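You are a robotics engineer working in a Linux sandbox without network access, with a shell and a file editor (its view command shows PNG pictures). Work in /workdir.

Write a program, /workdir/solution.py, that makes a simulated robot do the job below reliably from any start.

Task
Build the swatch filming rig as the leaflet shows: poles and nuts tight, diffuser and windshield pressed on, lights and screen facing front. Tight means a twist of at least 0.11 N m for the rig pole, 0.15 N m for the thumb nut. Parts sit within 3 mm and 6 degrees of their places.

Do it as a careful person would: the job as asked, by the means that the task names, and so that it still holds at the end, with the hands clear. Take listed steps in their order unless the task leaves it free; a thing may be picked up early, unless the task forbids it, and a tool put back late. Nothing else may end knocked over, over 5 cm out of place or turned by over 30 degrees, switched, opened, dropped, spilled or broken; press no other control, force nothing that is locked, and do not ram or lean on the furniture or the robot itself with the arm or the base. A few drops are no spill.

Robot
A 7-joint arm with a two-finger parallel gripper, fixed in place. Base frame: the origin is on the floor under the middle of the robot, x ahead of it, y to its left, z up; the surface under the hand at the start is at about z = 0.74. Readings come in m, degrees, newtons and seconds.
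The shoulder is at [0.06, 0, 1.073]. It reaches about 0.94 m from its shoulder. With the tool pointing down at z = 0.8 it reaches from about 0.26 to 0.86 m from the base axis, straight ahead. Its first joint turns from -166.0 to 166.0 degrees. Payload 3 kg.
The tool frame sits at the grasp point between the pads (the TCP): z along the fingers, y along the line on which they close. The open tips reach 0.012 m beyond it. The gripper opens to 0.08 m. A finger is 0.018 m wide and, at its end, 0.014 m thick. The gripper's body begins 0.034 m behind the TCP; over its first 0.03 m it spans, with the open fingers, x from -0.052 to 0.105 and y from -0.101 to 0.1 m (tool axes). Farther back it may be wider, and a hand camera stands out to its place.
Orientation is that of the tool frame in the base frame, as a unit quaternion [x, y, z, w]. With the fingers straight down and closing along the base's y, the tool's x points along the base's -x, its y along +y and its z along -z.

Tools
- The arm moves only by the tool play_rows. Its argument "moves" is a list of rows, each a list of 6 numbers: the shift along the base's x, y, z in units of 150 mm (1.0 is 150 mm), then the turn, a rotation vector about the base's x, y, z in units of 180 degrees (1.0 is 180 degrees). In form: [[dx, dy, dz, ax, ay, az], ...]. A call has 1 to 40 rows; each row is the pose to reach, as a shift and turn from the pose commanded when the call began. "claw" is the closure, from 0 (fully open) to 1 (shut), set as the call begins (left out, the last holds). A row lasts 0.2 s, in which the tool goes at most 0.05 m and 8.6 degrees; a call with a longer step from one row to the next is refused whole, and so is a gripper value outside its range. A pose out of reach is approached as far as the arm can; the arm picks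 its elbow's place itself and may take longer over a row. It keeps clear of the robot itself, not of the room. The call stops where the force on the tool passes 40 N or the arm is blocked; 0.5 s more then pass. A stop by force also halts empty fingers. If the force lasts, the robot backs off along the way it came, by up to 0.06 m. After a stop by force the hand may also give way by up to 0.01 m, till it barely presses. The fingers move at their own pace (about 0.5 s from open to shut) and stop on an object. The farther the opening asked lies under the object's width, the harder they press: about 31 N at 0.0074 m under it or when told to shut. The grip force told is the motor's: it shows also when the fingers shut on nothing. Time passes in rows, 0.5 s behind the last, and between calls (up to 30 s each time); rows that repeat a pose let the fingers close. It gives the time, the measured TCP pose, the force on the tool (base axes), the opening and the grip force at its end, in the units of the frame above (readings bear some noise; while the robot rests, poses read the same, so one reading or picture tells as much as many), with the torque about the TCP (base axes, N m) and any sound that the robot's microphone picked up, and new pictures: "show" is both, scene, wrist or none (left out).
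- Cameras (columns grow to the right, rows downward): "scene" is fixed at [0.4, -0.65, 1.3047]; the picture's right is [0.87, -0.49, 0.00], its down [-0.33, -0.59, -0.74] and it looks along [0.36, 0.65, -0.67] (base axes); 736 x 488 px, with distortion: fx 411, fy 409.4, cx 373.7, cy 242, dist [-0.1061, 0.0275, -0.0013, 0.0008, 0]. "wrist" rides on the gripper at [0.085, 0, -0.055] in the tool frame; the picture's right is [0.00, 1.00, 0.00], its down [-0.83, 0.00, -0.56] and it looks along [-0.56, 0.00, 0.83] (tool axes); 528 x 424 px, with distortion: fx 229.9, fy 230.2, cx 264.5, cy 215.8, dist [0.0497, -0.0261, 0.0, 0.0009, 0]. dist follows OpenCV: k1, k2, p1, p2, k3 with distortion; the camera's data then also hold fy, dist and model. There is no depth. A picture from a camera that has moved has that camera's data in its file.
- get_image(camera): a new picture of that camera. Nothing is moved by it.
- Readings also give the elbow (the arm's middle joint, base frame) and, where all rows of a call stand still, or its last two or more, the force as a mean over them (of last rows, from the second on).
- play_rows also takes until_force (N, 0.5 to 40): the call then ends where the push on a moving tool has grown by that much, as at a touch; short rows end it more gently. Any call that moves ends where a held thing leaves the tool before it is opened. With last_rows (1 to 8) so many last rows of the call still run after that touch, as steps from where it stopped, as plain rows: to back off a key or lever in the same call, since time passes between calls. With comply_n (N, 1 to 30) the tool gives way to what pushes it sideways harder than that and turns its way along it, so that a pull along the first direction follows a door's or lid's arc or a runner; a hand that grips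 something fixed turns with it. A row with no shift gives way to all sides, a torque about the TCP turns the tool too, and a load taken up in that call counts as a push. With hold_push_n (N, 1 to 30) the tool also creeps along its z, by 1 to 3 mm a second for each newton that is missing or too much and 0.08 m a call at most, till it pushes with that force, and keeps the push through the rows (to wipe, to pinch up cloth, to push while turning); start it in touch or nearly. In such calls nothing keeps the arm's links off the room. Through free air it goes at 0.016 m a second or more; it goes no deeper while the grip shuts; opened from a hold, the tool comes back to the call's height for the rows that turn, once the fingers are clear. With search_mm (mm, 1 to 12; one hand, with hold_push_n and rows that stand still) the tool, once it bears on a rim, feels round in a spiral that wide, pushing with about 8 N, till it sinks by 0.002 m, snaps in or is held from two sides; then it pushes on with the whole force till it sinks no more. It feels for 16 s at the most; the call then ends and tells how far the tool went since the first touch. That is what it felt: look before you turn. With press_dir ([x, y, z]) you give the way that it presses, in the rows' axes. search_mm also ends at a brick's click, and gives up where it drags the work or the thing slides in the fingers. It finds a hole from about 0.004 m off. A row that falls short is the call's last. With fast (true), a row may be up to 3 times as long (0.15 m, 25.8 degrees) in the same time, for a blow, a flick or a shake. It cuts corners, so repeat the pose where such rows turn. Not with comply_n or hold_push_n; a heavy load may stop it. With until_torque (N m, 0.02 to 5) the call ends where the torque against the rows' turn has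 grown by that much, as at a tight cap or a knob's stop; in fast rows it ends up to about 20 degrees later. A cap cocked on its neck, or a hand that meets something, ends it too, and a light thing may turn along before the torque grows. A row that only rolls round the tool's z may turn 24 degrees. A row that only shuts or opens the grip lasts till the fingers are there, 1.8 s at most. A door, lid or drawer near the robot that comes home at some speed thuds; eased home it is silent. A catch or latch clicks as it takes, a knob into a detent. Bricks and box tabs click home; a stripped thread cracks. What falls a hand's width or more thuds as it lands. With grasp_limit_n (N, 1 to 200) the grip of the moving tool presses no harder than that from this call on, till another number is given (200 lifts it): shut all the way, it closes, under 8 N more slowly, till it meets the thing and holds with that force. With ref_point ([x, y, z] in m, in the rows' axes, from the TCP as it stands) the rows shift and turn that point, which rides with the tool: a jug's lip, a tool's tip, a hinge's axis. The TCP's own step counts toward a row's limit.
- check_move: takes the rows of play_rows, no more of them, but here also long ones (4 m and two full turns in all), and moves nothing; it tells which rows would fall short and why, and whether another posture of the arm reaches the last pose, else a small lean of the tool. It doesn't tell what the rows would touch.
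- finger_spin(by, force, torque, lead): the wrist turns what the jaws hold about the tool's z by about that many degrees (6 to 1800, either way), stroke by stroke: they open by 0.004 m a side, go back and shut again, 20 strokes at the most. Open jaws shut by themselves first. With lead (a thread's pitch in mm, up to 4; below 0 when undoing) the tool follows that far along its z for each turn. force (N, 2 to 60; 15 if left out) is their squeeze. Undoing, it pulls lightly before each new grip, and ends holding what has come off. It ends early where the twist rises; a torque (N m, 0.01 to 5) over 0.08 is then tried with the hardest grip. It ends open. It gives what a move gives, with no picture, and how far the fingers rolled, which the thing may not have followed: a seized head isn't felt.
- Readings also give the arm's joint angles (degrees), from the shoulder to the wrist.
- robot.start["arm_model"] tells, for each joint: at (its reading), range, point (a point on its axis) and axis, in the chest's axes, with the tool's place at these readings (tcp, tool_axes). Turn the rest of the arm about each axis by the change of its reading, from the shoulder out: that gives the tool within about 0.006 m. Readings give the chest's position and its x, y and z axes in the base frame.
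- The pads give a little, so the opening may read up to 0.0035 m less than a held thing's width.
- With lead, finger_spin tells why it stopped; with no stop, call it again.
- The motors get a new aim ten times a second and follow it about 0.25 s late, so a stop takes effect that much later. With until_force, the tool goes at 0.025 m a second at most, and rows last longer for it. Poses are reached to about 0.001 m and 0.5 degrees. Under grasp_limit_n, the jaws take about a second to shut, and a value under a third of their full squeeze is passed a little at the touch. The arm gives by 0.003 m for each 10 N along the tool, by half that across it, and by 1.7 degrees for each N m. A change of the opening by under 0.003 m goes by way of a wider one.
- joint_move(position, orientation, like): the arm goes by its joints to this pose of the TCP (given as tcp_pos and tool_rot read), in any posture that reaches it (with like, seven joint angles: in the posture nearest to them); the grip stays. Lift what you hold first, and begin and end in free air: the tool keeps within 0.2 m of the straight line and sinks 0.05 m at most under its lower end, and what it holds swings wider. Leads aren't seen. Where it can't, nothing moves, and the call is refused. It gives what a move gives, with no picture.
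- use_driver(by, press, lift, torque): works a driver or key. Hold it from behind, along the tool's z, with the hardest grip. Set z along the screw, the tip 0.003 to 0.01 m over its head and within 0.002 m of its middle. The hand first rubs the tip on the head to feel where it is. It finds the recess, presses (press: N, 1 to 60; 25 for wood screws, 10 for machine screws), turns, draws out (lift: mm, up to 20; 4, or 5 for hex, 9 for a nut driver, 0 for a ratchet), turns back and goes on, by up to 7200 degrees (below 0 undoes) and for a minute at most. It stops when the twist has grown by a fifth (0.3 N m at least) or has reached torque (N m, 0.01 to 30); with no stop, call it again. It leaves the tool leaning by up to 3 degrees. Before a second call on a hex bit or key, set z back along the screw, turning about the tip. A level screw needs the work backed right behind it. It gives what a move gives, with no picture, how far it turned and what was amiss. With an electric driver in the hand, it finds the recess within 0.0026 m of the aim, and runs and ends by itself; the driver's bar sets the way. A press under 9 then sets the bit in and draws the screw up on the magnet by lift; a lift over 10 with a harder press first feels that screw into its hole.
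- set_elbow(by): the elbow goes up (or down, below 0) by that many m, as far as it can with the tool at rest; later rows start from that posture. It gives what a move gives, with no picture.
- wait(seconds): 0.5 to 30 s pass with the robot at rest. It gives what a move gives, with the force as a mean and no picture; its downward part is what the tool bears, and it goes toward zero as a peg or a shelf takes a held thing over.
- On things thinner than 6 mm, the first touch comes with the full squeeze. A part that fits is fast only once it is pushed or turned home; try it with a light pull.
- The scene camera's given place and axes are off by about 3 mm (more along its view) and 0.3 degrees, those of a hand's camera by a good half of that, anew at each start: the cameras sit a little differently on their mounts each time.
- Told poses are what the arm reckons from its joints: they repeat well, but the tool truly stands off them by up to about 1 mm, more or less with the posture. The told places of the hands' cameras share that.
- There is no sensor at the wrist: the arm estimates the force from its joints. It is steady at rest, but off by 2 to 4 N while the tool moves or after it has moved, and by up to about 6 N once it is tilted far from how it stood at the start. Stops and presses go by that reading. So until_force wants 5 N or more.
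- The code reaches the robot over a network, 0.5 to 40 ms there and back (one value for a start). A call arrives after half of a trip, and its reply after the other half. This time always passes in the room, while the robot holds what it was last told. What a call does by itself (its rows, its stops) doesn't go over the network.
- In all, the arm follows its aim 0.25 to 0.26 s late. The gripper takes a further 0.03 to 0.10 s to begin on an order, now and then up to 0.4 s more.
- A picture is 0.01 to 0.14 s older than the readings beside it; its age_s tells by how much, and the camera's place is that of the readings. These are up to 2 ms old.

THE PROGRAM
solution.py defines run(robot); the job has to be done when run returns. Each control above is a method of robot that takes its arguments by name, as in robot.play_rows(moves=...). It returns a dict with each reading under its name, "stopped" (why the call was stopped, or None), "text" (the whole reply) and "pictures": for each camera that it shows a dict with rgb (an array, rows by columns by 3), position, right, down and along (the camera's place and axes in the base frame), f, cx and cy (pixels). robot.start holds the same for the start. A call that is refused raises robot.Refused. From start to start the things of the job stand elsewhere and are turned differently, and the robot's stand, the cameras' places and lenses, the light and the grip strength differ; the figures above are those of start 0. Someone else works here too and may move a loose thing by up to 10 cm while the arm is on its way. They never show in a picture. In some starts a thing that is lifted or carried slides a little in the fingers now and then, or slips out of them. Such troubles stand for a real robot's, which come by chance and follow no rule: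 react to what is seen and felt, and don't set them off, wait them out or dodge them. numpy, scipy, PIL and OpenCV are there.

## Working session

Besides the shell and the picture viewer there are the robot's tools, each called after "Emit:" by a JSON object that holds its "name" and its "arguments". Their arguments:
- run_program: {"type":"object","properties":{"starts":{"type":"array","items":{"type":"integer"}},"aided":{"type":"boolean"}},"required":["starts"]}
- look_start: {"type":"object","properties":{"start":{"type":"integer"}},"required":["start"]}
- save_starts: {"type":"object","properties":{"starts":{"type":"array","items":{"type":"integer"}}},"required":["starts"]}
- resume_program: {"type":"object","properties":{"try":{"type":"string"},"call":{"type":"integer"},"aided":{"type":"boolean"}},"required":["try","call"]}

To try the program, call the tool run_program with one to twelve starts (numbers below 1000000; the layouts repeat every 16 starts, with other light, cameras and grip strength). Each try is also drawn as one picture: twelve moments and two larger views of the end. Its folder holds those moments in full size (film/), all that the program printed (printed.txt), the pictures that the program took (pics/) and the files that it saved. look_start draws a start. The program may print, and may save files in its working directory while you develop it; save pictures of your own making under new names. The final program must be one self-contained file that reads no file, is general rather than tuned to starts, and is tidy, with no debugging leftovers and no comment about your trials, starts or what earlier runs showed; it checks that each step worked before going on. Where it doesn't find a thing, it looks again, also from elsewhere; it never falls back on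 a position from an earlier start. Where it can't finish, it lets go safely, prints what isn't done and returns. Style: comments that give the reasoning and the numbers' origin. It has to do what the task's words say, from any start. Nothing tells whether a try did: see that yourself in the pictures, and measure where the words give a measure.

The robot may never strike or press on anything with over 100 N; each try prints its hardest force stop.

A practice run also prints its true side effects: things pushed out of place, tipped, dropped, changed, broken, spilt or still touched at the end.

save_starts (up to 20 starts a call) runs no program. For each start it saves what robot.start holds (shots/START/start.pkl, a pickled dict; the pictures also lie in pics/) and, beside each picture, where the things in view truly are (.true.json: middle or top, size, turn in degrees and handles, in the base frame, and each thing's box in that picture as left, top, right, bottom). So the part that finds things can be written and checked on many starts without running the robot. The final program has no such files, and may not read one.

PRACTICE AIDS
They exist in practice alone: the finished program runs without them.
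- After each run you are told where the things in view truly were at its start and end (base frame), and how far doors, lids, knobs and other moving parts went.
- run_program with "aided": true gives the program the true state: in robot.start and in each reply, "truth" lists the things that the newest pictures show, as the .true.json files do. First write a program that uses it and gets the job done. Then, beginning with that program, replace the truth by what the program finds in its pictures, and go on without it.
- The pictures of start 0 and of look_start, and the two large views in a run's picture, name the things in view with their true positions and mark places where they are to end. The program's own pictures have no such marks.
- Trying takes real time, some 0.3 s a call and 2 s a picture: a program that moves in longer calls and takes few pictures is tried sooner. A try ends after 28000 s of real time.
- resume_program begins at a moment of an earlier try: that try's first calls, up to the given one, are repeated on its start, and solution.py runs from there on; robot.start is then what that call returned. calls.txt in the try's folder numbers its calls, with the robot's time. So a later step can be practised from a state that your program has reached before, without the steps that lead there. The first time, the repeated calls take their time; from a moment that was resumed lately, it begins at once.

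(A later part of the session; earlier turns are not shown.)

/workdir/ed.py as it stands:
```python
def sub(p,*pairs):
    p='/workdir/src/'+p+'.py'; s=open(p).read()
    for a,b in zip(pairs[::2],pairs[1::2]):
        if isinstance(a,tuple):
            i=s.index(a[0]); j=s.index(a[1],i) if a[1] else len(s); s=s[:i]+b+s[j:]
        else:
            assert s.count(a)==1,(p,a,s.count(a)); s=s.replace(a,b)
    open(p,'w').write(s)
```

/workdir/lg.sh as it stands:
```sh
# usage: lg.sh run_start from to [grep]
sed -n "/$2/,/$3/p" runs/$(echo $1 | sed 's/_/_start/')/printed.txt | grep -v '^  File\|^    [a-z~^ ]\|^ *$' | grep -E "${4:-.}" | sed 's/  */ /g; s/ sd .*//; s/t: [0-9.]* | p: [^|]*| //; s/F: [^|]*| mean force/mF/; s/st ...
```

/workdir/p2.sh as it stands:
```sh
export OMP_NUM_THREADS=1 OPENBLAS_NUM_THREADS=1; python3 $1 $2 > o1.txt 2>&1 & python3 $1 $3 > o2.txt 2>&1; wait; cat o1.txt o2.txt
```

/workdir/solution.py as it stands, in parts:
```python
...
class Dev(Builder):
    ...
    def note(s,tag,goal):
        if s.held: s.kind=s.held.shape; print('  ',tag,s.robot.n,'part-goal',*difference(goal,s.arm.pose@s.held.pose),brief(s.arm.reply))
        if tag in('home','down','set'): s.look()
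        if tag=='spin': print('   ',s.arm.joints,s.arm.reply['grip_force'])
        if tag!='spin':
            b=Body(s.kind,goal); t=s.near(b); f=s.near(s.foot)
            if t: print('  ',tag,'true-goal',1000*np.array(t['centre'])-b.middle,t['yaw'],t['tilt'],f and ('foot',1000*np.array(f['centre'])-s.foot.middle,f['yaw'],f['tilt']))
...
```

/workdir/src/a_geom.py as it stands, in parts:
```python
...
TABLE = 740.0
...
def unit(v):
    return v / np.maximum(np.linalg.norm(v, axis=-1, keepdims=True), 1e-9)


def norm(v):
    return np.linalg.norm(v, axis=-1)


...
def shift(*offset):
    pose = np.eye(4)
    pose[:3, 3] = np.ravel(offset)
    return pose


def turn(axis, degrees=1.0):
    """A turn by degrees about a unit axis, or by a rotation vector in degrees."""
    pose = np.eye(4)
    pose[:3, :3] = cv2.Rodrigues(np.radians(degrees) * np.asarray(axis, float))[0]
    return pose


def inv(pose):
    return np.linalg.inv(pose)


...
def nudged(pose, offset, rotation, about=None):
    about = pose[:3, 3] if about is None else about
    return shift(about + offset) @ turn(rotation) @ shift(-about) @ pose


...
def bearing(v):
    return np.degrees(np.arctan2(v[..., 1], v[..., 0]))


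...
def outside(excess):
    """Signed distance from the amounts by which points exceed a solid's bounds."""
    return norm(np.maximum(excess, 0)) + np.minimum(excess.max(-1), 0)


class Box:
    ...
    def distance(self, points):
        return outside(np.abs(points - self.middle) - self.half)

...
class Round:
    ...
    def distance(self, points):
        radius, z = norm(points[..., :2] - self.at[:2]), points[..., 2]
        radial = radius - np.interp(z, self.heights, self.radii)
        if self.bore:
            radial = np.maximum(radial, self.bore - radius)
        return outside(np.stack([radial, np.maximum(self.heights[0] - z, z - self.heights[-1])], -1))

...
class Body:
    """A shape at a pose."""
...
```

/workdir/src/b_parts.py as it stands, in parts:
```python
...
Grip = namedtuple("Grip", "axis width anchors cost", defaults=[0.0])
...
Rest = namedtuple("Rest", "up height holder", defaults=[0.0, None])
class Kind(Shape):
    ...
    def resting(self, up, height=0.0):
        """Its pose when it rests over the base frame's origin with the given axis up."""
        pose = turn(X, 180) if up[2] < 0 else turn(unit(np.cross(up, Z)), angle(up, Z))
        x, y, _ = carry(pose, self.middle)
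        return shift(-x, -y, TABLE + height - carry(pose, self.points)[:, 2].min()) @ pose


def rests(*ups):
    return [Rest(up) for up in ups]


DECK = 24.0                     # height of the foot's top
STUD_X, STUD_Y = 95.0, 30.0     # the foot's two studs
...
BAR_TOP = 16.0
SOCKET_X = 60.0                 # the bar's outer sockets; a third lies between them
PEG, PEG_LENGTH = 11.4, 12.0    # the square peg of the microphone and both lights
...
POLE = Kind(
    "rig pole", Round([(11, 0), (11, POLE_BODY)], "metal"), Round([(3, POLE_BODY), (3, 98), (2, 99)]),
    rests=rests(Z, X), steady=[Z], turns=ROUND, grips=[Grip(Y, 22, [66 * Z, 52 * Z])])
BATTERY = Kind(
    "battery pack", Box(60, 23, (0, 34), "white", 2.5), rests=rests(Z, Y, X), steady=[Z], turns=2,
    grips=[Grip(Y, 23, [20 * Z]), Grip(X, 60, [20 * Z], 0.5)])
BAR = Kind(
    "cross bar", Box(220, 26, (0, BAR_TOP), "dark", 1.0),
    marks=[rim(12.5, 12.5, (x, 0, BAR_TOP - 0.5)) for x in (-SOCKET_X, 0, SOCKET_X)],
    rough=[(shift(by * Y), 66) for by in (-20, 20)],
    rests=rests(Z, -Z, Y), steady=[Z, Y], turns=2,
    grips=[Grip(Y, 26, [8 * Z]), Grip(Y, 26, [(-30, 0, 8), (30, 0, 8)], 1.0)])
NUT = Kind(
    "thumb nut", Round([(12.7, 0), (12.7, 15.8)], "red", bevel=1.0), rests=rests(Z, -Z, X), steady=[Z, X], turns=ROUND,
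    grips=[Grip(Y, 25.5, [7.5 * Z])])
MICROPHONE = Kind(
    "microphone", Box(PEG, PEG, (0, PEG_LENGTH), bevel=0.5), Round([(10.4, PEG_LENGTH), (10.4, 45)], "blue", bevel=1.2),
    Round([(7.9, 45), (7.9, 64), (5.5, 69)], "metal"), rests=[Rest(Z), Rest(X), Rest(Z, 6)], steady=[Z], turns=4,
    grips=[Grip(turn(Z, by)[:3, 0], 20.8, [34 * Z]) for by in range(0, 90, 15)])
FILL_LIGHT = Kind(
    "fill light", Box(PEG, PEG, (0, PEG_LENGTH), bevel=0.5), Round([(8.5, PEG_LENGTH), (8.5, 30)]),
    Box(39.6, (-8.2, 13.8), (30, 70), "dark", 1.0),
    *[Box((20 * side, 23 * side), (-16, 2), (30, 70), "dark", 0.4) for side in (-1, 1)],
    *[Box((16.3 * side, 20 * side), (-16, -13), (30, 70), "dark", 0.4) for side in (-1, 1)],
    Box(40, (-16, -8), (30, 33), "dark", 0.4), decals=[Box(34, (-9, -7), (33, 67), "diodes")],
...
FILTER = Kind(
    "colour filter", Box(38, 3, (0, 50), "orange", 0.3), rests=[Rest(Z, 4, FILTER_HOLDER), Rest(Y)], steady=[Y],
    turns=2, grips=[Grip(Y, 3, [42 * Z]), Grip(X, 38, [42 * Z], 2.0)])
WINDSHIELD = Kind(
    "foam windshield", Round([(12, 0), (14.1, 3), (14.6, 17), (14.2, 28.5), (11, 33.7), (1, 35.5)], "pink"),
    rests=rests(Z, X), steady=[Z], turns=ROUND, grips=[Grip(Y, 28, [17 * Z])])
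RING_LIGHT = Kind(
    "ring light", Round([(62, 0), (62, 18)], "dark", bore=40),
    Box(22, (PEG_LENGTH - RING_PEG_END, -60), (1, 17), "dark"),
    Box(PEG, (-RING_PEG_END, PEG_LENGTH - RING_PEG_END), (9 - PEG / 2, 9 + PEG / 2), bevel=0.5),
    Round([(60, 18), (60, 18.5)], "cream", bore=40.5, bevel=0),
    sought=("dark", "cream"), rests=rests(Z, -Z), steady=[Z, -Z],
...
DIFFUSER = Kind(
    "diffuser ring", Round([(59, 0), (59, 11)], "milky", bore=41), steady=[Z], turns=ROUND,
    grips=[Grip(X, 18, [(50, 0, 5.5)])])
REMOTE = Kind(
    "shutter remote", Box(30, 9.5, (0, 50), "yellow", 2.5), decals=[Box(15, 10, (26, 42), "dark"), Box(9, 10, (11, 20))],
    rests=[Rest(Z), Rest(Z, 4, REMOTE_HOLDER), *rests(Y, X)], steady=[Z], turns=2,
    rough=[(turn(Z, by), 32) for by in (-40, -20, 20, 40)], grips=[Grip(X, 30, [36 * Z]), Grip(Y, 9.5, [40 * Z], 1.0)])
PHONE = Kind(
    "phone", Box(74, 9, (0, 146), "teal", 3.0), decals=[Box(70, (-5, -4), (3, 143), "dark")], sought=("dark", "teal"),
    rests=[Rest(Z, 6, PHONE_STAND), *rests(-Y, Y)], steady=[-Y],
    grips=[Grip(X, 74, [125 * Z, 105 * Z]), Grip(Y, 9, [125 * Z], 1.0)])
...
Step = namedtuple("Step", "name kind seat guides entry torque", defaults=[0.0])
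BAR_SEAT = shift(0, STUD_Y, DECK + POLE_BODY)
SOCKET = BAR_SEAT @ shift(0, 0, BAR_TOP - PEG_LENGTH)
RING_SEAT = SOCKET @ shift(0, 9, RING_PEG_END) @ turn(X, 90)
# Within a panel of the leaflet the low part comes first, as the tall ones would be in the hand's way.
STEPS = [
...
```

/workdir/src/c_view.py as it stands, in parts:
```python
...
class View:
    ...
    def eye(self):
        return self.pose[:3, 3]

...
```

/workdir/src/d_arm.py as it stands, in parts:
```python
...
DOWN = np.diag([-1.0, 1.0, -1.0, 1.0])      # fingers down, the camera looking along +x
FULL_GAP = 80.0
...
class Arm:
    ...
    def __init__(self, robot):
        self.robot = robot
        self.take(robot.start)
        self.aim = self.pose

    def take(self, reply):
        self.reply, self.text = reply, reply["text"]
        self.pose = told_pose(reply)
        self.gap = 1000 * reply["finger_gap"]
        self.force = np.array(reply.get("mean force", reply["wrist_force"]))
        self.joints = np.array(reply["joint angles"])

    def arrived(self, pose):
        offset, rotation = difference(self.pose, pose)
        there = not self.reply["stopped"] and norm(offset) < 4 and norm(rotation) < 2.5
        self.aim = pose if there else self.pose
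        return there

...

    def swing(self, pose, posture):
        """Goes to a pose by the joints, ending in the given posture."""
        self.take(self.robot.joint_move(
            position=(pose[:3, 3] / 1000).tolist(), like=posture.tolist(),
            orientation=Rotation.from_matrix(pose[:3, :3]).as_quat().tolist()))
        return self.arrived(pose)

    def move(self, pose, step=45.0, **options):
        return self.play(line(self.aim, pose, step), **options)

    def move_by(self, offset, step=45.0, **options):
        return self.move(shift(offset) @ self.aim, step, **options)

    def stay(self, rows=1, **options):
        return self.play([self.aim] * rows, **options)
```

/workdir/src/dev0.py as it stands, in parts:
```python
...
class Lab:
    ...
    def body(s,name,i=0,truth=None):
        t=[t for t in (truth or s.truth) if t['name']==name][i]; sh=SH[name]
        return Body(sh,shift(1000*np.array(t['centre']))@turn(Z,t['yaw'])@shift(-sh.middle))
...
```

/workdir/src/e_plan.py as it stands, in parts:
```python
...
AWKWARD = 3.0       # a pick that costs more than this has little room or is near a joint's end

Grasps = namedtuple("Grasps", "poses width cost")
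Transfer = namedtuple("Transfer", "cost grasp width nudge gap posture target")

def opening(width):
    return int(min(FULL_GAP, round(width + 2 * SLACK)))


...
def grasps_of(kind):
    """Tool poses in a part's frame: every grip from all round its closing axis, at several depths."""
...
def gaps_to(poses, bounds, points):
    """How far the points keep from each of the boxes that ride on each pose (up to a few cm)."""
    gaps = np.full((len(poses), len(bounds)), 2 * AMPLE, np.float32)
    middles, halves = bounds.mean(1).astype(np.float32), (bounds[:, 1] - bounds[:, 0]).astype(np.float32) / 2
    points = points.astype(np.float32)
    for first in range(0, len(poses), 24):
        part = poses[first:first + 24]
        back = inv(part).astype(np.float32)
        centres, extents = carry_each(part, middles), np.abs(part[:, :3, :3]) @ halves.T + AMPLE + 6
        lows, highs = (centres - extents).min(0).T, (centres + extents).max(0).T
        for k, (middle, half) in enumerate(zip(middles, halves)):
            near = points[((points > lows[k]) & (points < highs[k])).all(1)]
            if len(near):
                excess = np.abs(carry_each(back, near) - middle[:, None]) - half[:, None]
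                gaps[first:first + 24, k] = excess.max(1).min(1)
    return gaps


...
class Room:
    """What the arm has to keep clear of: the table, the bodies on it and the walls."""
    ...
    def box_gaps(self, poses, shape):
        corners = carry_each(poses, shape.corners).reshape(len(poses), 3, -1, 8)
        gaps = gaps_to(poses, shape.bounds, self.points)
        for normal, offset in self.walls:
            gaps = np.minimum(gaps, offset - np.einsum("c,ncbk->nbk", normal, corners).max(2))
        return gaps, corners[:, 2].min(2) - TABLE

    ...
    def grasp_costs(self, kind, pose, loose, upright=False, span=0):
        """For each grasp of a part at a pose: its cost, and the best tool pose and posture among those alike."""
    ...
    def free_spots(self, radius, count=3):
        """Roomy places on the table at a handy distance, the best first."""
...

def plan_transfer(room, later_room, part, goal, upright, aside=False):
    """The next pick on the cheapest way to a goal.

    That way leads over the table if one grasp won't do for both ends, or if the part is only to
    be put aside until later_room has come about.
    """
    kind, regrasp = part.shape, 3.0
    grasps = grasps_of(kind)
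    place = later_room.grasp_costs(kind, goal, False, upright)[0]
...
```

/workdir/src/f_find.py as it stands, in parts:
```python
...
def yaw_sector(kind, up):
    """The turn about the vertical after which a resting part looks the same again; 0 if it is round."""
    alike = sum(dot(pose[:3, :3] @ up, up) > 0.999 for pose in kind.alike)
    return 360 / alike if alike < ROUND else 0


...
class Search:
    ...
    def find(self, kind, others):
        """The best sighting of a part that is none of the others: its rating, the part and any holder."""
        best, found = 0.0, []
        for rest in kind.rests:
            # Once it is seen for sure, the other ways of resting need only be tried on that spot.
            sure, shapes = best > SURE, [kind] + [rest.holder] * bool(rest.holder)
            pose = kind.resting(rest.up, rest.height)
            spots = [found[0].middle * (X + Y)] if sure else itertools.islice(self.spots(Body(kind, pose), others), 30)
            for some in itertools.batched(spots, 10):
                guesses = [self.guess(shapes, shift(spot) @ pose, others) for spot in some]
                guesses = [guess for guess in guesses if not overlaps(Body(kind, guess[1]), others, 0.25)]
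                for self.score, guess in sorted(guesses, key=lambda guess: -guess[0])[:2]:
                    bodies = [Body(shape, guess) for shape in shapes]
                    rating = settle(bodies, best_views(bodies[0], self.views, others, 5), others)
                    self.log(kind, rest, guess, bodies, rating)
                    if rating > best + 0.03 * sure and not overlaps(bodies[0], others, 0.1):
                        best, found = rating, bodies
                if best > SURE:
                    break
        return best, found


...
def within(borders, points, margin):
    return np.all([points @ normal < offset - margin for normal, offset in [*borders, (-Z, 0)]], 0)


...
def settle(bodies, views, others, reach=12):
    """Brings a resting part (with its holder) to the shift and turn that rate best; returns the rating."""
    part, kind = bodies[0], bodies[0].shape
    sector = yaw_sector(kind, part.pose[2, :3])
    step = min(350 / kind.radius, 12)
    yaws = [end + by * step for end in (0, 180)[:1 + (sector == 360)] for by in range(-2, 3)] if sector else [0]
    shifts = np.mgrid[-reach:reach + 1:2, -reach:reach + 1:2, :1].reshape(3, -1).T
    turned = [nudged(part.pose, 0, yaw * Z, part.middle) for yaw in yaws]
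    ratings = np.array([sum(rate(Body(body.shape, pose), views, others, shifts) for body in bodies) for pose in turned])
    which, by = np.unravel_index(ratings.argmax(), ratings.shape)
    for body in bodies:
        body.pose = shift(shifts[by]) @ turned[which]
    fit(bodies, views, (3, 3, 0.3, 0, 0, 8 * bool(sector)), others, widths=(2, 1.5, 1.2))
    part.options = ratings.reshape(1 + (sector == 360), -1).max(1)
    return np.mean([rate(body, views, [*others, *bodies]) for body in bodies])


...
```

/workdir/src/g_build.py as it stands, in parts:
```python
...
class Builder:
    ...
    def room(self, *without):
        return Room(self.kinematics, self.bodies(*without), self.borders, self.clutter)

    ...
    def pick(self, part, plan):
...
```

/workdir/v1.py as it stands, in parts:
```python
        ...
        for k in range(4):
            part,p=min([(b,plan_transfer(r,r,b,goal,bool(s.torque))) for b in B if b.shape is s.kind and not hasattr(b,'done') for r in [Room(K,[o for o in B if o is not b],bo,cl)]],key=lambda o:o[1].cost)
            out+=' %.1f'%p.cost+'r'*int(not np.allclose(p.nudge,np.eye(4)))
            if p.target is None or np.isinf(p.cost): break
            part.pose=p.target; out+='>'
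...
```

View /workdir/pics/a.png

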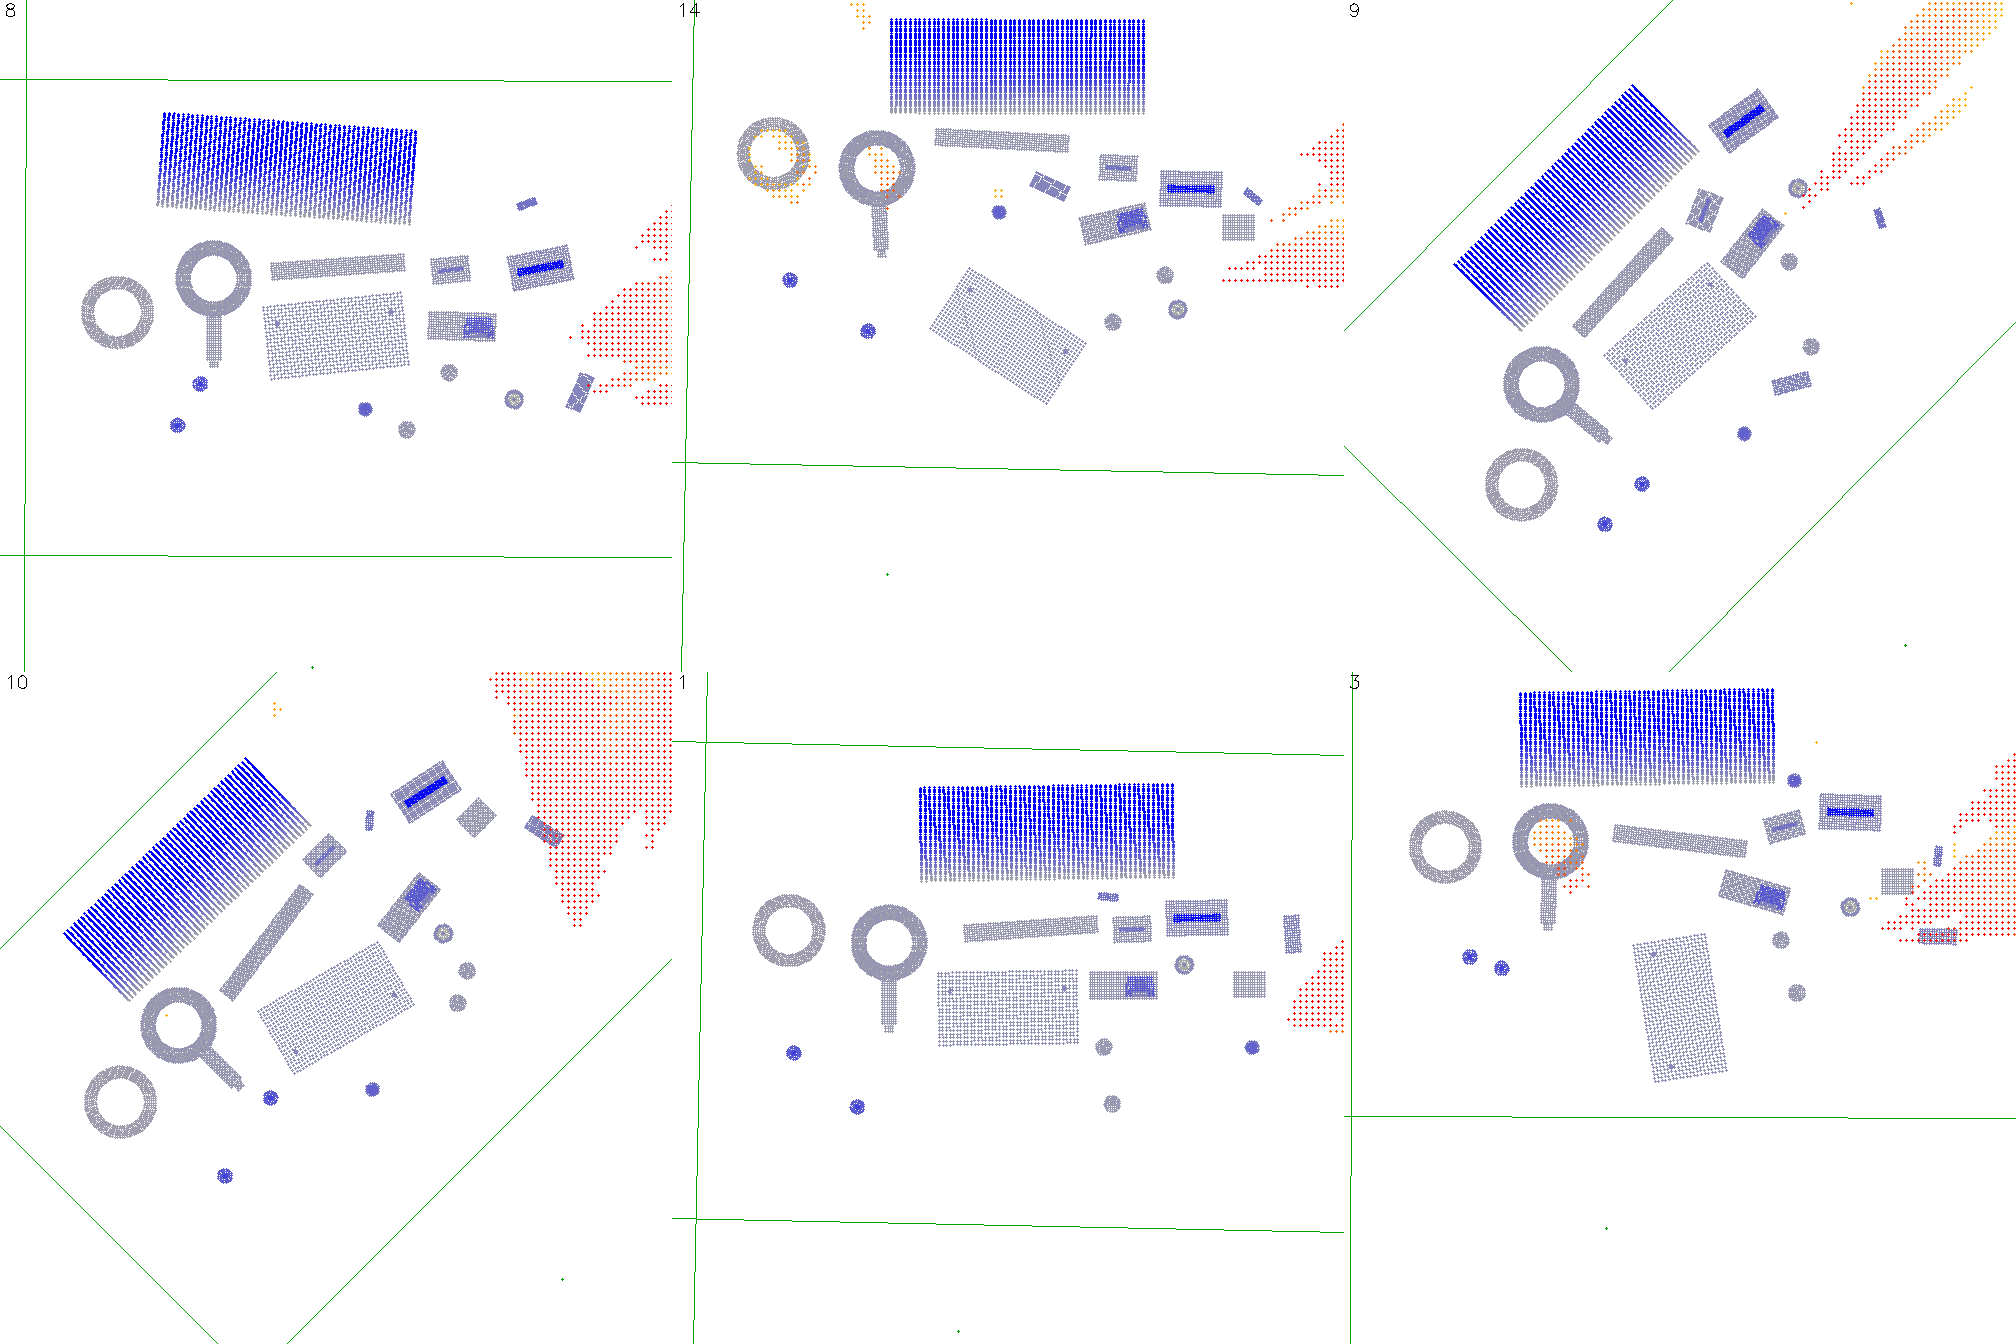

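View /workdir/pics/lf0.png

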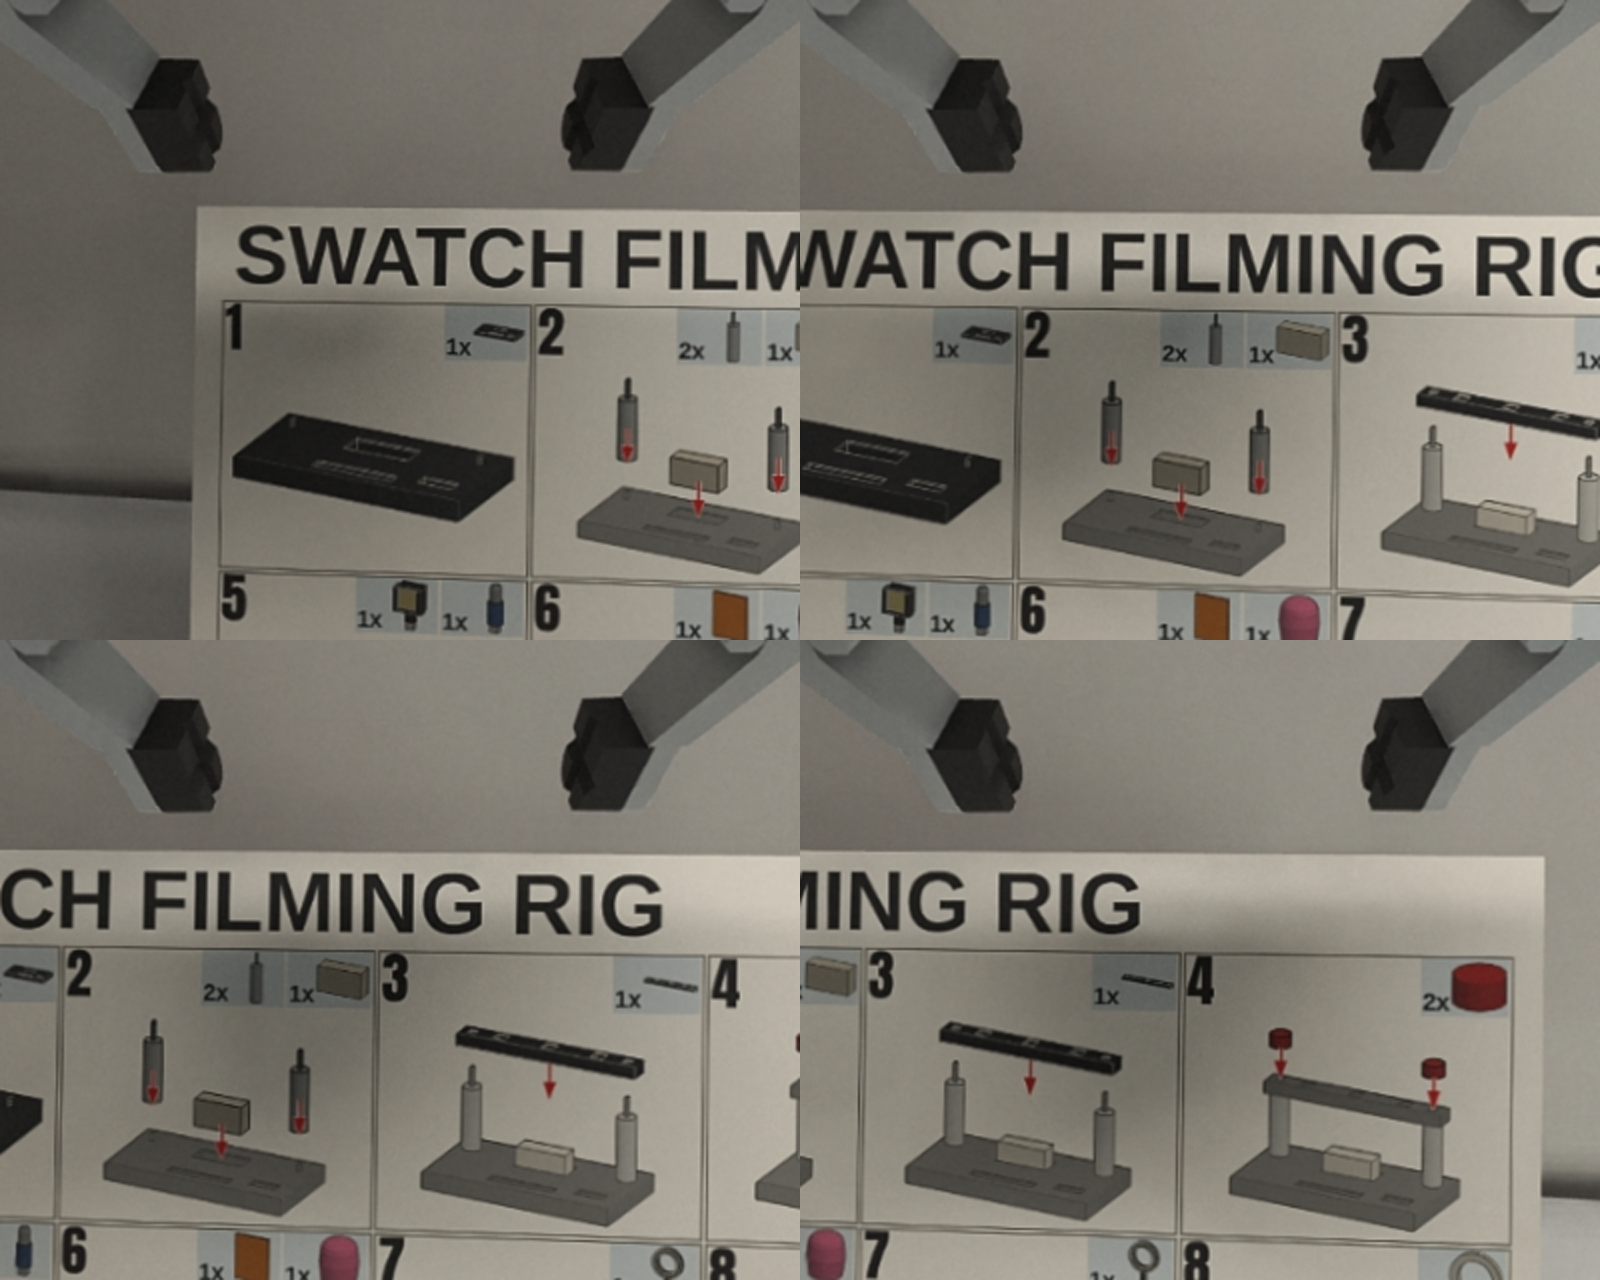

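```bash
cd /workdir && python3 -c "
import cv2; i=cv2.imread('pics/lf2.png'); cv2.imwrite('pics/a.png',(255*(i[:640,:1600]/255.)**.6).astype('uint8')[::1,::1])"
```

```text
(no output)
```

View /workdir/pics/a.png

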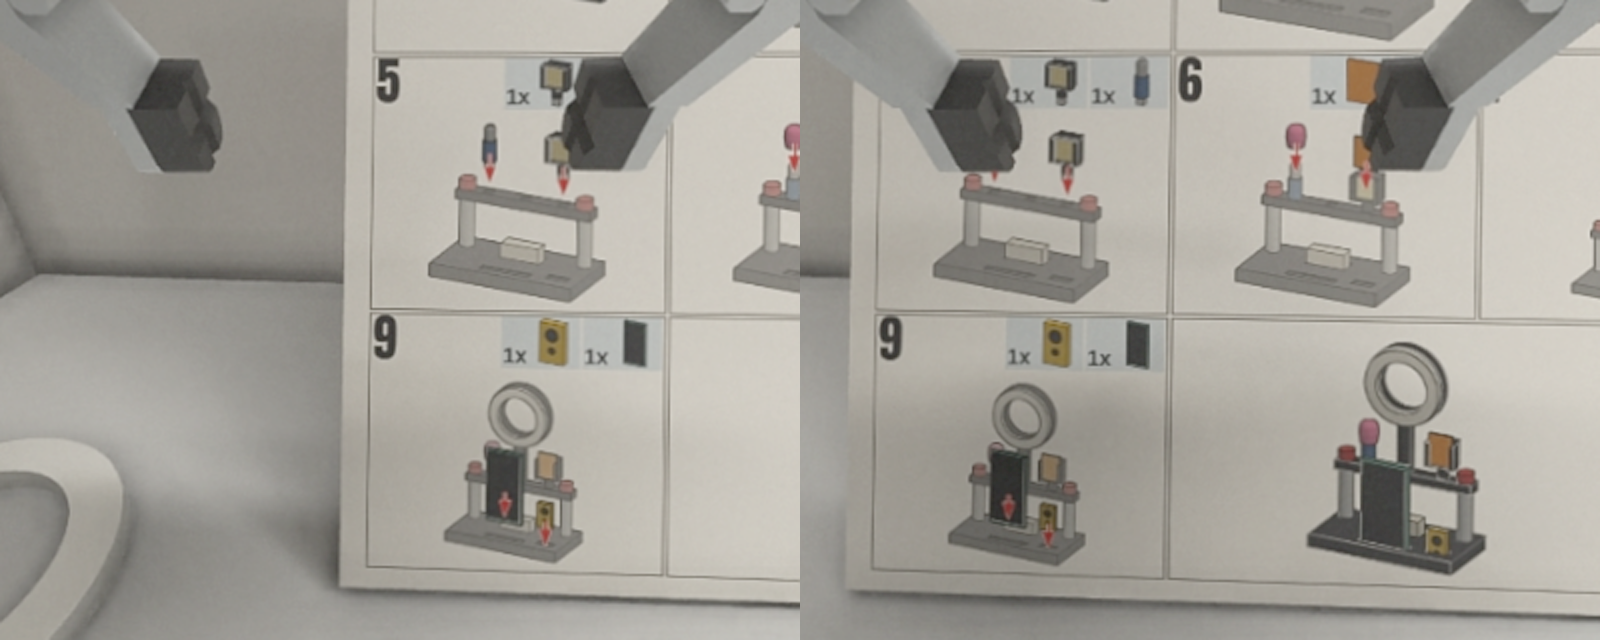

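```bash
cd /workdir && grep -h -E 'heard' runs/01[2-7]*/printed.txt | sed 's/  */ /g; s/p: [^|]*|//' | cut -c1-220 | head -12; for r in 13 2 4; do grep -E '^STEP|home [0-9]' runs/015_start$r/printed.txt | sed 's/  */ /g; s/t: .*F: /F/; s/| gap.*//; s/part-goal//' | awk '/^STEP/{n=$2" "$3; next}{print n,$0}' | cut -c1-120; done; cat runs/017_start13/solution.py | sed -n '/^RESUME=None/,$p'
```

```text
 ! 353 play_rows t: 906.8 |  F: [-2.8, 1.4, 0.6] | gap: 0.026 | heard: snap | stopped in row 26: FORCE r
 down 353 part-goal [-0.57 0.78 -0.32] [ 0.11 0.05 -0.02] t: 906.8 |  F: [-2.8, 1.4, 0.6] | gap: 0.026 | heard: snap | stopped in row 26: FORCE r
 ! 344 play_rows t: 949.4 |  F: [-0.3, -0.4, 1.6] | gap: 0.0268 | heard: snap | stopped in row 26: FORCE r
 down 344 part-goal [ 0.21 0.23 -0.39] [-0.22 -0.14 0.05] t: 949.4 |  F: [-0.3, -0.4, 1.6] | gap: 0.0268 | heard: snap | stopped in row 26: FORCE r
 ! 356 play_rows t: 907.2 |  F: [-0.9, 0.3, 0.0] | gap: 0.0269 | heard: snap | stopped in row 26: FORCE r
 down 356 part-goal [-0.12 -0.47 -0.32] [-0.11 0.2 0.14] t: 907.2 |  F: [-0.9, 0.3, 0.0] | gap: 0.0269 | heard: snap | stopped in row 26: FORCE r
 ! 431 joint_move t: 1002.6 |  F: [2.1, 0.9, -6.2] | gap: 0.0303 | heard: thud
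 ! 433 play_rows t: 1000.6 |  F: [-3.8, 3.0, 4.4] | mean force: [-3.76, 3.03, 4.25] | gap: 0.0172 | heard: snap
battery pack  home 41  [-0.05 -0.41 -0.74] [-0.13 -0.07 -0.07] F[-0.2, 0.7, 1.3] 
cross bar  home 141  [ 0.49 0. -0.25] [-0.15 -0.05 0.1 ] F[-1.5, 0.3, 1.2] 
fill light  home 241  [0.16 0.16 0.64] [0.2 0.16 0.16] F[-2.5, 1.2, 2.6] 
microphone 249  home 276  [0.41 0.24 0.32] [0.11 0.11 0.17] F[-2.1, 0.3, 0.2] 
colour filter  home 320  [ 1.48 -0.11 0.62] [-0.36 0.04 0.3 ] F[0.8, -1.4, 1.1] 
windshield 330  home 355  [-0.56 0.54 -0.32] [-0.01 0.04 -0.02] F[-3.0, 1.3, 1.1] 
ring light  home 388  [0.07 0.8 0.71] [-0.13 -0.01 0.02] F[0.2, 1.4, 1.8] 
battery pack  home 40  [ 0.33 0.21 -0.12] [-0.03 0.1 0.1 ] F[-0.8, -1.3, 2.0] 
cross bar  home 140  [-0.05 0.05 -0.21] [-0.08 -0.02 -0.04] F[-2.3, -0.7, 4.0] 
fill light  home 247  [-0.32 0.21 0.23] [ 0.12 0.09 -0.35] F[-1.8, -1.6, 1.6] 
microphone 255  home 281  [ 0.23 -0.08 0.95] [-0. 0. -0.07] F[-1.6, -1.0, 1.2] 
colour filter  home 314  [0.07 0.29 0.2 ] [-0. 0.17 0.06] F[0.1, -1.9, 2.6] 
windshield 322  home 346  [ 0.31 0.33 -0.39] [-0.22 -0.14 0.05] F[-1.1, -1.2, 1.7] 
ring light  home 379  [ 0.1 -0.09 0.18] [-0.06 0.18 -0.23] F[-3.8, -3.2, 2.9] 
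shutter remote  home 445  [-0.07 -0.18 -2.52] [-0.02 -0.07 0.23] F[-1.9, -0.3, 0.8] 
battery pack  home 39  [ 0.41 -0.19 -1.07] [-0.15 0.1 -0.26] F[-0.2, 0.3, 1.3] 
cross bar  home 135  [0.14 0.01 0.15] [-0.02 -0.14 -0.29] F[0.1, 0.3, -1.1] 
fill light  home 259  [-0.11 -0.04 0.43] [-0.1 -0.13 0.16] F[-0.8, -0.5, 0.2] 
microphone 267  home 291  [-0.05 -0.47 0.7 ] [-0.08 0.01 -0.23] F[0.2, 1.8, 0.8] 
colour filter  home 324  [ 1.8 0.56 -0.69] [-0.03 -0.26 0.08] F[0.9, 0.4, 0.9] 
windshield 332  home 358  [-0.12 -0.37 -0.32] [-0.11 0.2 0.14] F[-0.8, -0.1, 0.3] 
ring light  home 390  [-0.23 -0.21 0.18] [ 0.26 -0.05 0.13] F[1.6, 1.1, -5.2] 
RESUME=None; SKIP=()
RESUME='/workdir/runs/015_start13/state398.pkl'
_ins=Builder.insert
def insert(s,step):
    if step.kind is not DIFFUSER: return _ins(s,step)
    a=s.arm; goal,q=s.aim_at(s.foot.pose@shift(-1.3,0,0)@step.seat); out=goal[:3,2]; ring=s.rig['ring light']
    peg=carry(ring.pose,(0,-141,9)); ax=ring.pose[:3,0]; print('hh',s.held.pose)
    def tool(h): return nudged(shift(max(h,-0.7)*out)@goal,0*out,ax*np.degrees(min(h,0)/141),peg)@inv(s.held.pose)
    s.travel(tool(45),q); s.move(tool(10))
    def tell(h):
        s.look(); o=[]
        for b in(ring,Body(DIFFUSER,s.foot.pose@step.seat),s.foot):
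            t=s.near(b); o+=[(1000*np.array(t['centre'])-b.middle)@s.foot.pose[:3,:3],t['tilt']]
        print('h',h,*o,a.force@s.foot.pose[:3,:3],'heard' in a.text)
    for h in (4,1,-2,-5,-10,-15,-20,-25,-30,-35,-40,-45,-50):
        a.play(line(a.aim,tool(h),0.8)+[tool(h)]*2); tell(h)
        if 'heard' in a.text: break
    for h in(h*.7,h*.4,-4,0,5): a.play(line(a.aim,tool(h),1.5)+[tool(h)]*2); tell(h)
    raise Trouble('end')
Builder.insert=insert
```

```bash
cd /workdir && python3 - <<'E'
from ed import sub
sub('b_parts',('# Within a panel of the leaflet',None),'''# The leaflet's panels, in order. Within a panel the order is free; the low part had best come
# first, as the tall ones would be in the hand's way. Torques are half as much again as asked for.
PANELS = [
    [Step("battery pack", BATTERY, shift(0, 20, 12), ["foot"], 12),
     Step("left pole", POLE, shift(-STUD_X, STUD_Y, DECK), ["foot"], 9, 0.2),
     Step("right pole", POLE, shift(STUD_X, STUD_Y, DECK), ["foot"], 9, 0.2)],
    [Step("cross bar", BAR, BAR_SEAT, ["left pole", "right pole"], 24)],
    [Step("left nut", NUT, BAR_SEAT @ shift(-STUD_X, 0, BAR_TOP), ["left pole", "cross bar"], 8, 0.23),
     Step("right nut", NUT, BAR_SEAT @ shift(STUD_X, 0, BAR_TOP), ["right pole", "cross bar"], 8, 0.23)],
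    [Step("fill light", FILL_LIGHT, SOCKET @ shift(SOCKET_X, 0, 0), ["cross bar"], PEG_LENGTH),
     Step("microphone", MICROPHONE, SOCKET @ shift(-SOCKET_X, 0, 0), ["cross bar"], PEG_LENGTH)],
    [Step("colour filter", FILTER, SOCKET @ shift(SOCKET_X, -10.5, 33), ["fill light"], 37),
     Step("windshield", WINDSHIELD, SOCKET @ shift(-SOCKET_X, 0, 44), ["microphone"], 24)],
    [Step("ring light", RING_LIGHT, RING_SEAT, ["cross bar"], PEG_LENGTH)],
    [Step("diffuser", DIFFUSER, RING_SEAT @ shift(0, 0, 18.5), ["ring light"], 4)],
    [Step("shutter remote", REMOTE, shift(80, -30, 8), ["foot"], 16),
     Step("phone", PHONE, shift(0, -40, 6), ["foot"], 18)]]
STEPS = [step for panel in PANELS for step in panel]
''',
'rough=[(shift(by * Y), 66) for by in (-20, 20)],','rough=[(nudged(np.eye(4), 0, by * X, -13 * np.sign(by) * Y), 26) for by in (-10, -5, 5, 10)],',
'Grip(Y, 26, [(-30, 0, 8), (30, 0, 8)], 1.0)]','*[Grip(Y, 26, [(-x, 0, 8), (x, 0, 8)], cost) for x, cost in ((30, 1), (60, 5))]]',
'rests=rests(Z, -Z, Y), steady=[Z, Y], turns=2,','rests=rests(Z, Y, -Z), steady=[Z, Y], turns=2,',
'rests=rests(Z, -Z, X), steady=[Z, X]','rests=rests(Z, X), steady=[Z]',
'rests=[Rest(Z), Rest(X), Rest(Z, 6)]','rests=rests(Z, X)')
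sub('e_plan','''Transfer = namedtuple("Transfer", "cost grasp width nudge gap posture target")''',
'''# What to do next with a part. tool: the hand's pose in the part's frame when it comes to it with
# that gap. Then it either shoves the part a way, or holds it at grasp and takes it to the rig,
# or to a target on the table if there is one.
Plan = namedtuple("Plan", "cost tool gap posture way grasp width target", defaults=[np.inf] + [None] * 7)''',
('def plan_transfer',None),'''def cheapest(plans):
    return min(plans, key=lambda plan: plan.cost, default=Plan())


def plan_transfer(room, part, goal, upright):
    """The first move on the cheapest way to a goal; it leads over the table if no grasp suits both ends."""
    kind, grasps = part.shape, grasps_of(part.shape)
    place = room.grasp_costs(kind, goal, False, upright)[0]
    picks = [(0, *room.grasp_costs(kind, part.pose, True))]
    if picks[0][1].min() > AWKWARD:
        picks += [(span, *room.grasp_costs(kind, part.pose @ by, True, span=span)) for by, span in kind.rough]
    easiest = min(pick[1].min() for pick in picks)

    def transfers(onward, target):
        for (nudge, _), (span, costs, poses, postures) in zip([(np.eye(4), 0), *kind.rough], picks):
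            k = (costs + onward).argmin()
            yield Plan((costs + onward)[k] + bool(span), inv(part.pose) @ poses[k], opening(max(grasps.width[k], span)),
                       postures[k], None, inv(part.pose @ nudge) @ poses[k], grasps.width[k], target)

    best, stages = next(transfers(place, None)), []
    for spot, up in itertools.product(room.free_spots(kind.radius), kind.steady):
        if best.cost <= easiest + place.min() + REGRASP + 1.5:
            break
        for yaw in range(0, 360 // (len(kind.alike) if up[2] else 1), 30):
            pose = shift(*spot, 0) @ turn(Z, yaw) @ kind.resting(up)
            if room.box_gaps(pose[None], kind)[0].min() > 12:
                costs = room.grasp_costs(kind, pose, True)[0]
                stages.append((pose, costs, (costs + place).min() + REGRASP))
        for pose, costs, onward in stages:
            onward = min(onward, *[(costs + other[1]).min() + REGRASP + other[2] for other in stages])
            best = cheapest([best, *transfers(costs + onward, pose)])
    if easiest > AWKWARD + REGRASP:
        shove = plan_shove(room, part, lambda pose: room.grasp_costs(kind, pose, True)[0].min() + place.min(), 80)
        best = cheapest([best, shove._replace(cost=shove.cost + REGRASP)])
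    return best


def plan_shove(room, body, cost_at, farthest):
    """The best way to shove a body along the table, given the cost of working with it at a pose."""
    def room_at(way):
        return Body(body.shape, shift(way) @ body.pose).distance(room.points).min()

    points, up, plans = body.points - body.middle, body.pose[2, :3], []
    for by in range(0, 360, 90 if yaw_sector(body.shape, up) else 30):
        # Two fingers apart, square to a face, keep the body from turning.
        yaw = turn(Z, bearing(body.pose[:3, np.abs(up).argmin()]) + by)
        ahead, across = yaw[:3, :2].T
        gap = int(min(FULL_GAP, 0.4 * np.ptp(points @ across)))
        face = body.middle * (X + Y) + (points @ ahead).min() * ahead + (TABLE + 7) * Z
        leads, leans, flips = np.array(list(itertools.product((5, 14), (-30, -15, 0, 15), (0, 180)))).T
        poses = np.array([shift(face - (9 + lead) * ahead) @ yaw @ turn(Y, lean) @ turn(Z, flip) @ DOWN @ shift(-12 * Z)
                          for lead, lean, flip in zip(leads, leans, flips)])
        costs, postures = Room(room.kinematics, [body], room.borders, room.points).costs(poses, gap)
        for length in range(10, farthest + 1, 10):
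            way = length * ahead
            if np.isinf(costs.min()) or room_at(way) < min(room_at(0 * way), 3) or not within(
                    room.borders, body.points + way, 10).all():
                break
            both = np.maximum(costs, room.costs(shift(way) @ poses, gap)[0]) + leads / 100
            k = both.argmin()
            plans.append(Plan(both[k] + length / 50 + cost_at(shift(way) @ body.pose), inv(body.pose) @ poses[k], gap,
                              postures[k], way + leads[k] * ahead))
    return cheapest(plans)
''',
'''
Grasps =''','''REGRASP = 3.0       # the cost of having to take hold of a part once more

Grasps =''',
'''excess.max(1).min(1)''','''outside(excess.transpose(0, 2, 1)).min(1)''')
sub('f_find','for self.score, guess in','for _, guess in','''                    self.log(kind, rest, guess, bodies, rating)
''','','''    part.options = ratings.reshape(1 + (sector == 360), -1).max(1)
''','')
sub('d_arm',('''    def swing(self''','''    def move(self'''),'''    def swing(self, pose, posture):
        """Goes to a pose by the joints, ending in the given posture."""
        try:
            self.take(self.robot.joint_move(
                position=(pose[:3, 3] / 1000).tolist(), like=posture.tolist(),
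                orientation=Rotation.from_matrix(pose[:3, :3]).as_quat().tolist()))
        except self.robot.Refused:
            return False
        return self.arrived(pose)

    def spin(self, degrees, torque):
        """Screws on what is between the fingers (M6, so 1 mm a turn); returns why it stopped, if it did."""
        self.take(self.robot.finger_spin(by=degrees, force=20, torque=torque, lead=1.0))
        self.aim = self.pose
        return self.reply["stopped"]

''','''        self.robot = robot
        self.take''','''        self.robot, self.snaps = robot, 0
        self.take''','''        self.reply, self.text = reply, reply["text"]
''','''        self.reply = reply
        self.snaps += "snap" in reply["text"]
''','''        self.force = np.array(reply.get("mean force", reply["wrist_force"]))
''','')
s=open('v1.py').read()
s=s.replace("plan_transfer(r,r,b","plan_transfer(r,b").replace("+'r'*int(not np.allclose(p.nudge,np.eye(4)))","+'r'*int(p.grasp is not None and not np.allclose(p.grasp,p.tool))").replace("            if p.target is None or","            if p.way is not None and np.isfinite(p.cost): part.pose=shift(p.way-5*unit(p.way))@part.pose; out+='S%.0f'%norm(p.way); continue\n            if p.target is None or")
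open('v1.py','w').write(s)
E
sh p2.sh v1.py "0 1 2 3 4 5 6" "7 8 9 10 12 13 14"
```

```text
0: studs [506, 325]  pack 0.2 pole 0.0 pole 0.3 bar 1.0 nut 0.5 nut 1.3 ligh 0.0 micr 0.0 filt 0.6 wind 0.0 ligh 3.0 diff 3.4 remo 3.6 phon 1.4 58s
1: studs [568, 598]  pack 3.0 pole 0.0 pole 0.0 bar 7.1 nut 0.4 nut 1.4 ligh 2.4 micr 0.0 filt 2.3 wind 1.0 ligh 4.3 diff 3.1 remo 12.6r> 2.0 phon 1.5 66s
2: studs [464, 652]  pack 0.0 pole 0.0 pole 0.0 bar 1.3 nut 0.4 nut 0.5 ligh 0.0 micr 0.1 filt 2.5 wind 0.0 ligh 3.9 diff 3.9 remo 3.4 phon 1.5 54s
3: studs [289, 463]  pack 0.3 pole inf(sweep -188 36 ease 0.8) pole 0.0 bar 1.1 nut 2.8(sweep 25 0 ease 0.2) nut 4.7> 0.4 ligh 0.0 micr 8.6 filt 1.7 wind 0.1 ligh 3.7 diff 3.1 remo 6.1 phon 1.4 50s
4: studs [392, 531]  pack 0.0 pole 0.0 pole 0.0 bar 1.4 nut 1.9 nut 6.2> 0.4 ligh 0.0 micr 0.4 filt 1.9 wind 0.0 ligh 3.7 diff 3.4 remo 5.0> 1.9 phon 2.7 56s
5: studs [451, 607]  pack 0.0 pole 0.0 pole 0.0 bar 1.7 nut 0.4 nut 0.4 ligh 0.3 micr 0.0 filt 1.5 wind 0.0 ligh 3.7 diff 3.4 remo 7.8r> 2.2 phon 1.4 59s
6: studs [603, 611]  pack 0.1 pole 0.0 pole 0.0 bar 8.4S15 5.4 nut 1.1 nut 8.0> 0.4 ligh 0.0 micr 0.0 filt 2.4 wind 0.0 ligh 6.2> 3.1 diff 4.0 remo 4.2 phon 1.5 75s
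7: studs [448, 603]  pack 0.0 pole 0.0 pole 0.0 bar 2.8 nut 3.2 nut 8.5> 0.4 ligh 0.0 micr 5.4 filt 0.9 wind 0.0 ligh 3.8 diff 3.4 remo 7.4r> 2.2 phon 1.4 110s
8: studs [575, 606]  pack 0.0 pole 0.0 pole 0.0 bar 7.0 nut 0.7 nut 1.3 ligh 0.0 micr 0.0 filt 0.7 wind 0.0 ligh 4.3 diff 3.4 remo inf phon 1.5 58s
9: studs [665, 684]  pack 0.0 pole 0.0 pole 0.0 bar 11.9S35 4.7 nut 0.4 nut 4.7> 0.4 ligh 1.1 micr 0.0 filt 2.4 wind 0.0 ligh 7.2> 3.1 diff 3.7 remo 1.8 phon 3.8 74s
10: studs [550, 584]  pack 0.2 pole 0.0 pole 0.0 bar 2.4 nut 0.4 nut 0.5 ligh 0.0 micr 0.1 filt 3.6 wind 0.0 ligh 6.4> 3.3 diff 14.8> 11.4 remo 7.4> 2.1 phon 1.5 86s
12: studs [779, 782]  pack 1.6 pole 0.1(sweep 8 0 ease 1.1) pole 0.0 bar 2.6 nut 0.4 nut 0.5 ligh 0.0 micr 0.0 filt 4.5 wind 0.0 ligh 5.0 diff 4.4 remo 9.4r> 1.8 phon 1.6 59s
13: studs [622, 432]  pack 0.0 pole 0.0 pole 0.0 bar 5.7 nut 0.4 nut 4.4 ligh 0.3 micr 0.2 filt 1.6 wind 0.0 ligh 3.7 diff 3.4 remo 7.1> 1.9 phon 1.4 51s
14: studs [493, 475]  pack 0.0 pole 0.0 pole 0.0 bar inf nut 0.4 nut 1.1 ligh 0.3 micr 0.0 filt 1.5 wind 0.0 ligh 3.3 diff 3.5 remo 10.9r> 2.9 phon 1.9 61s
```

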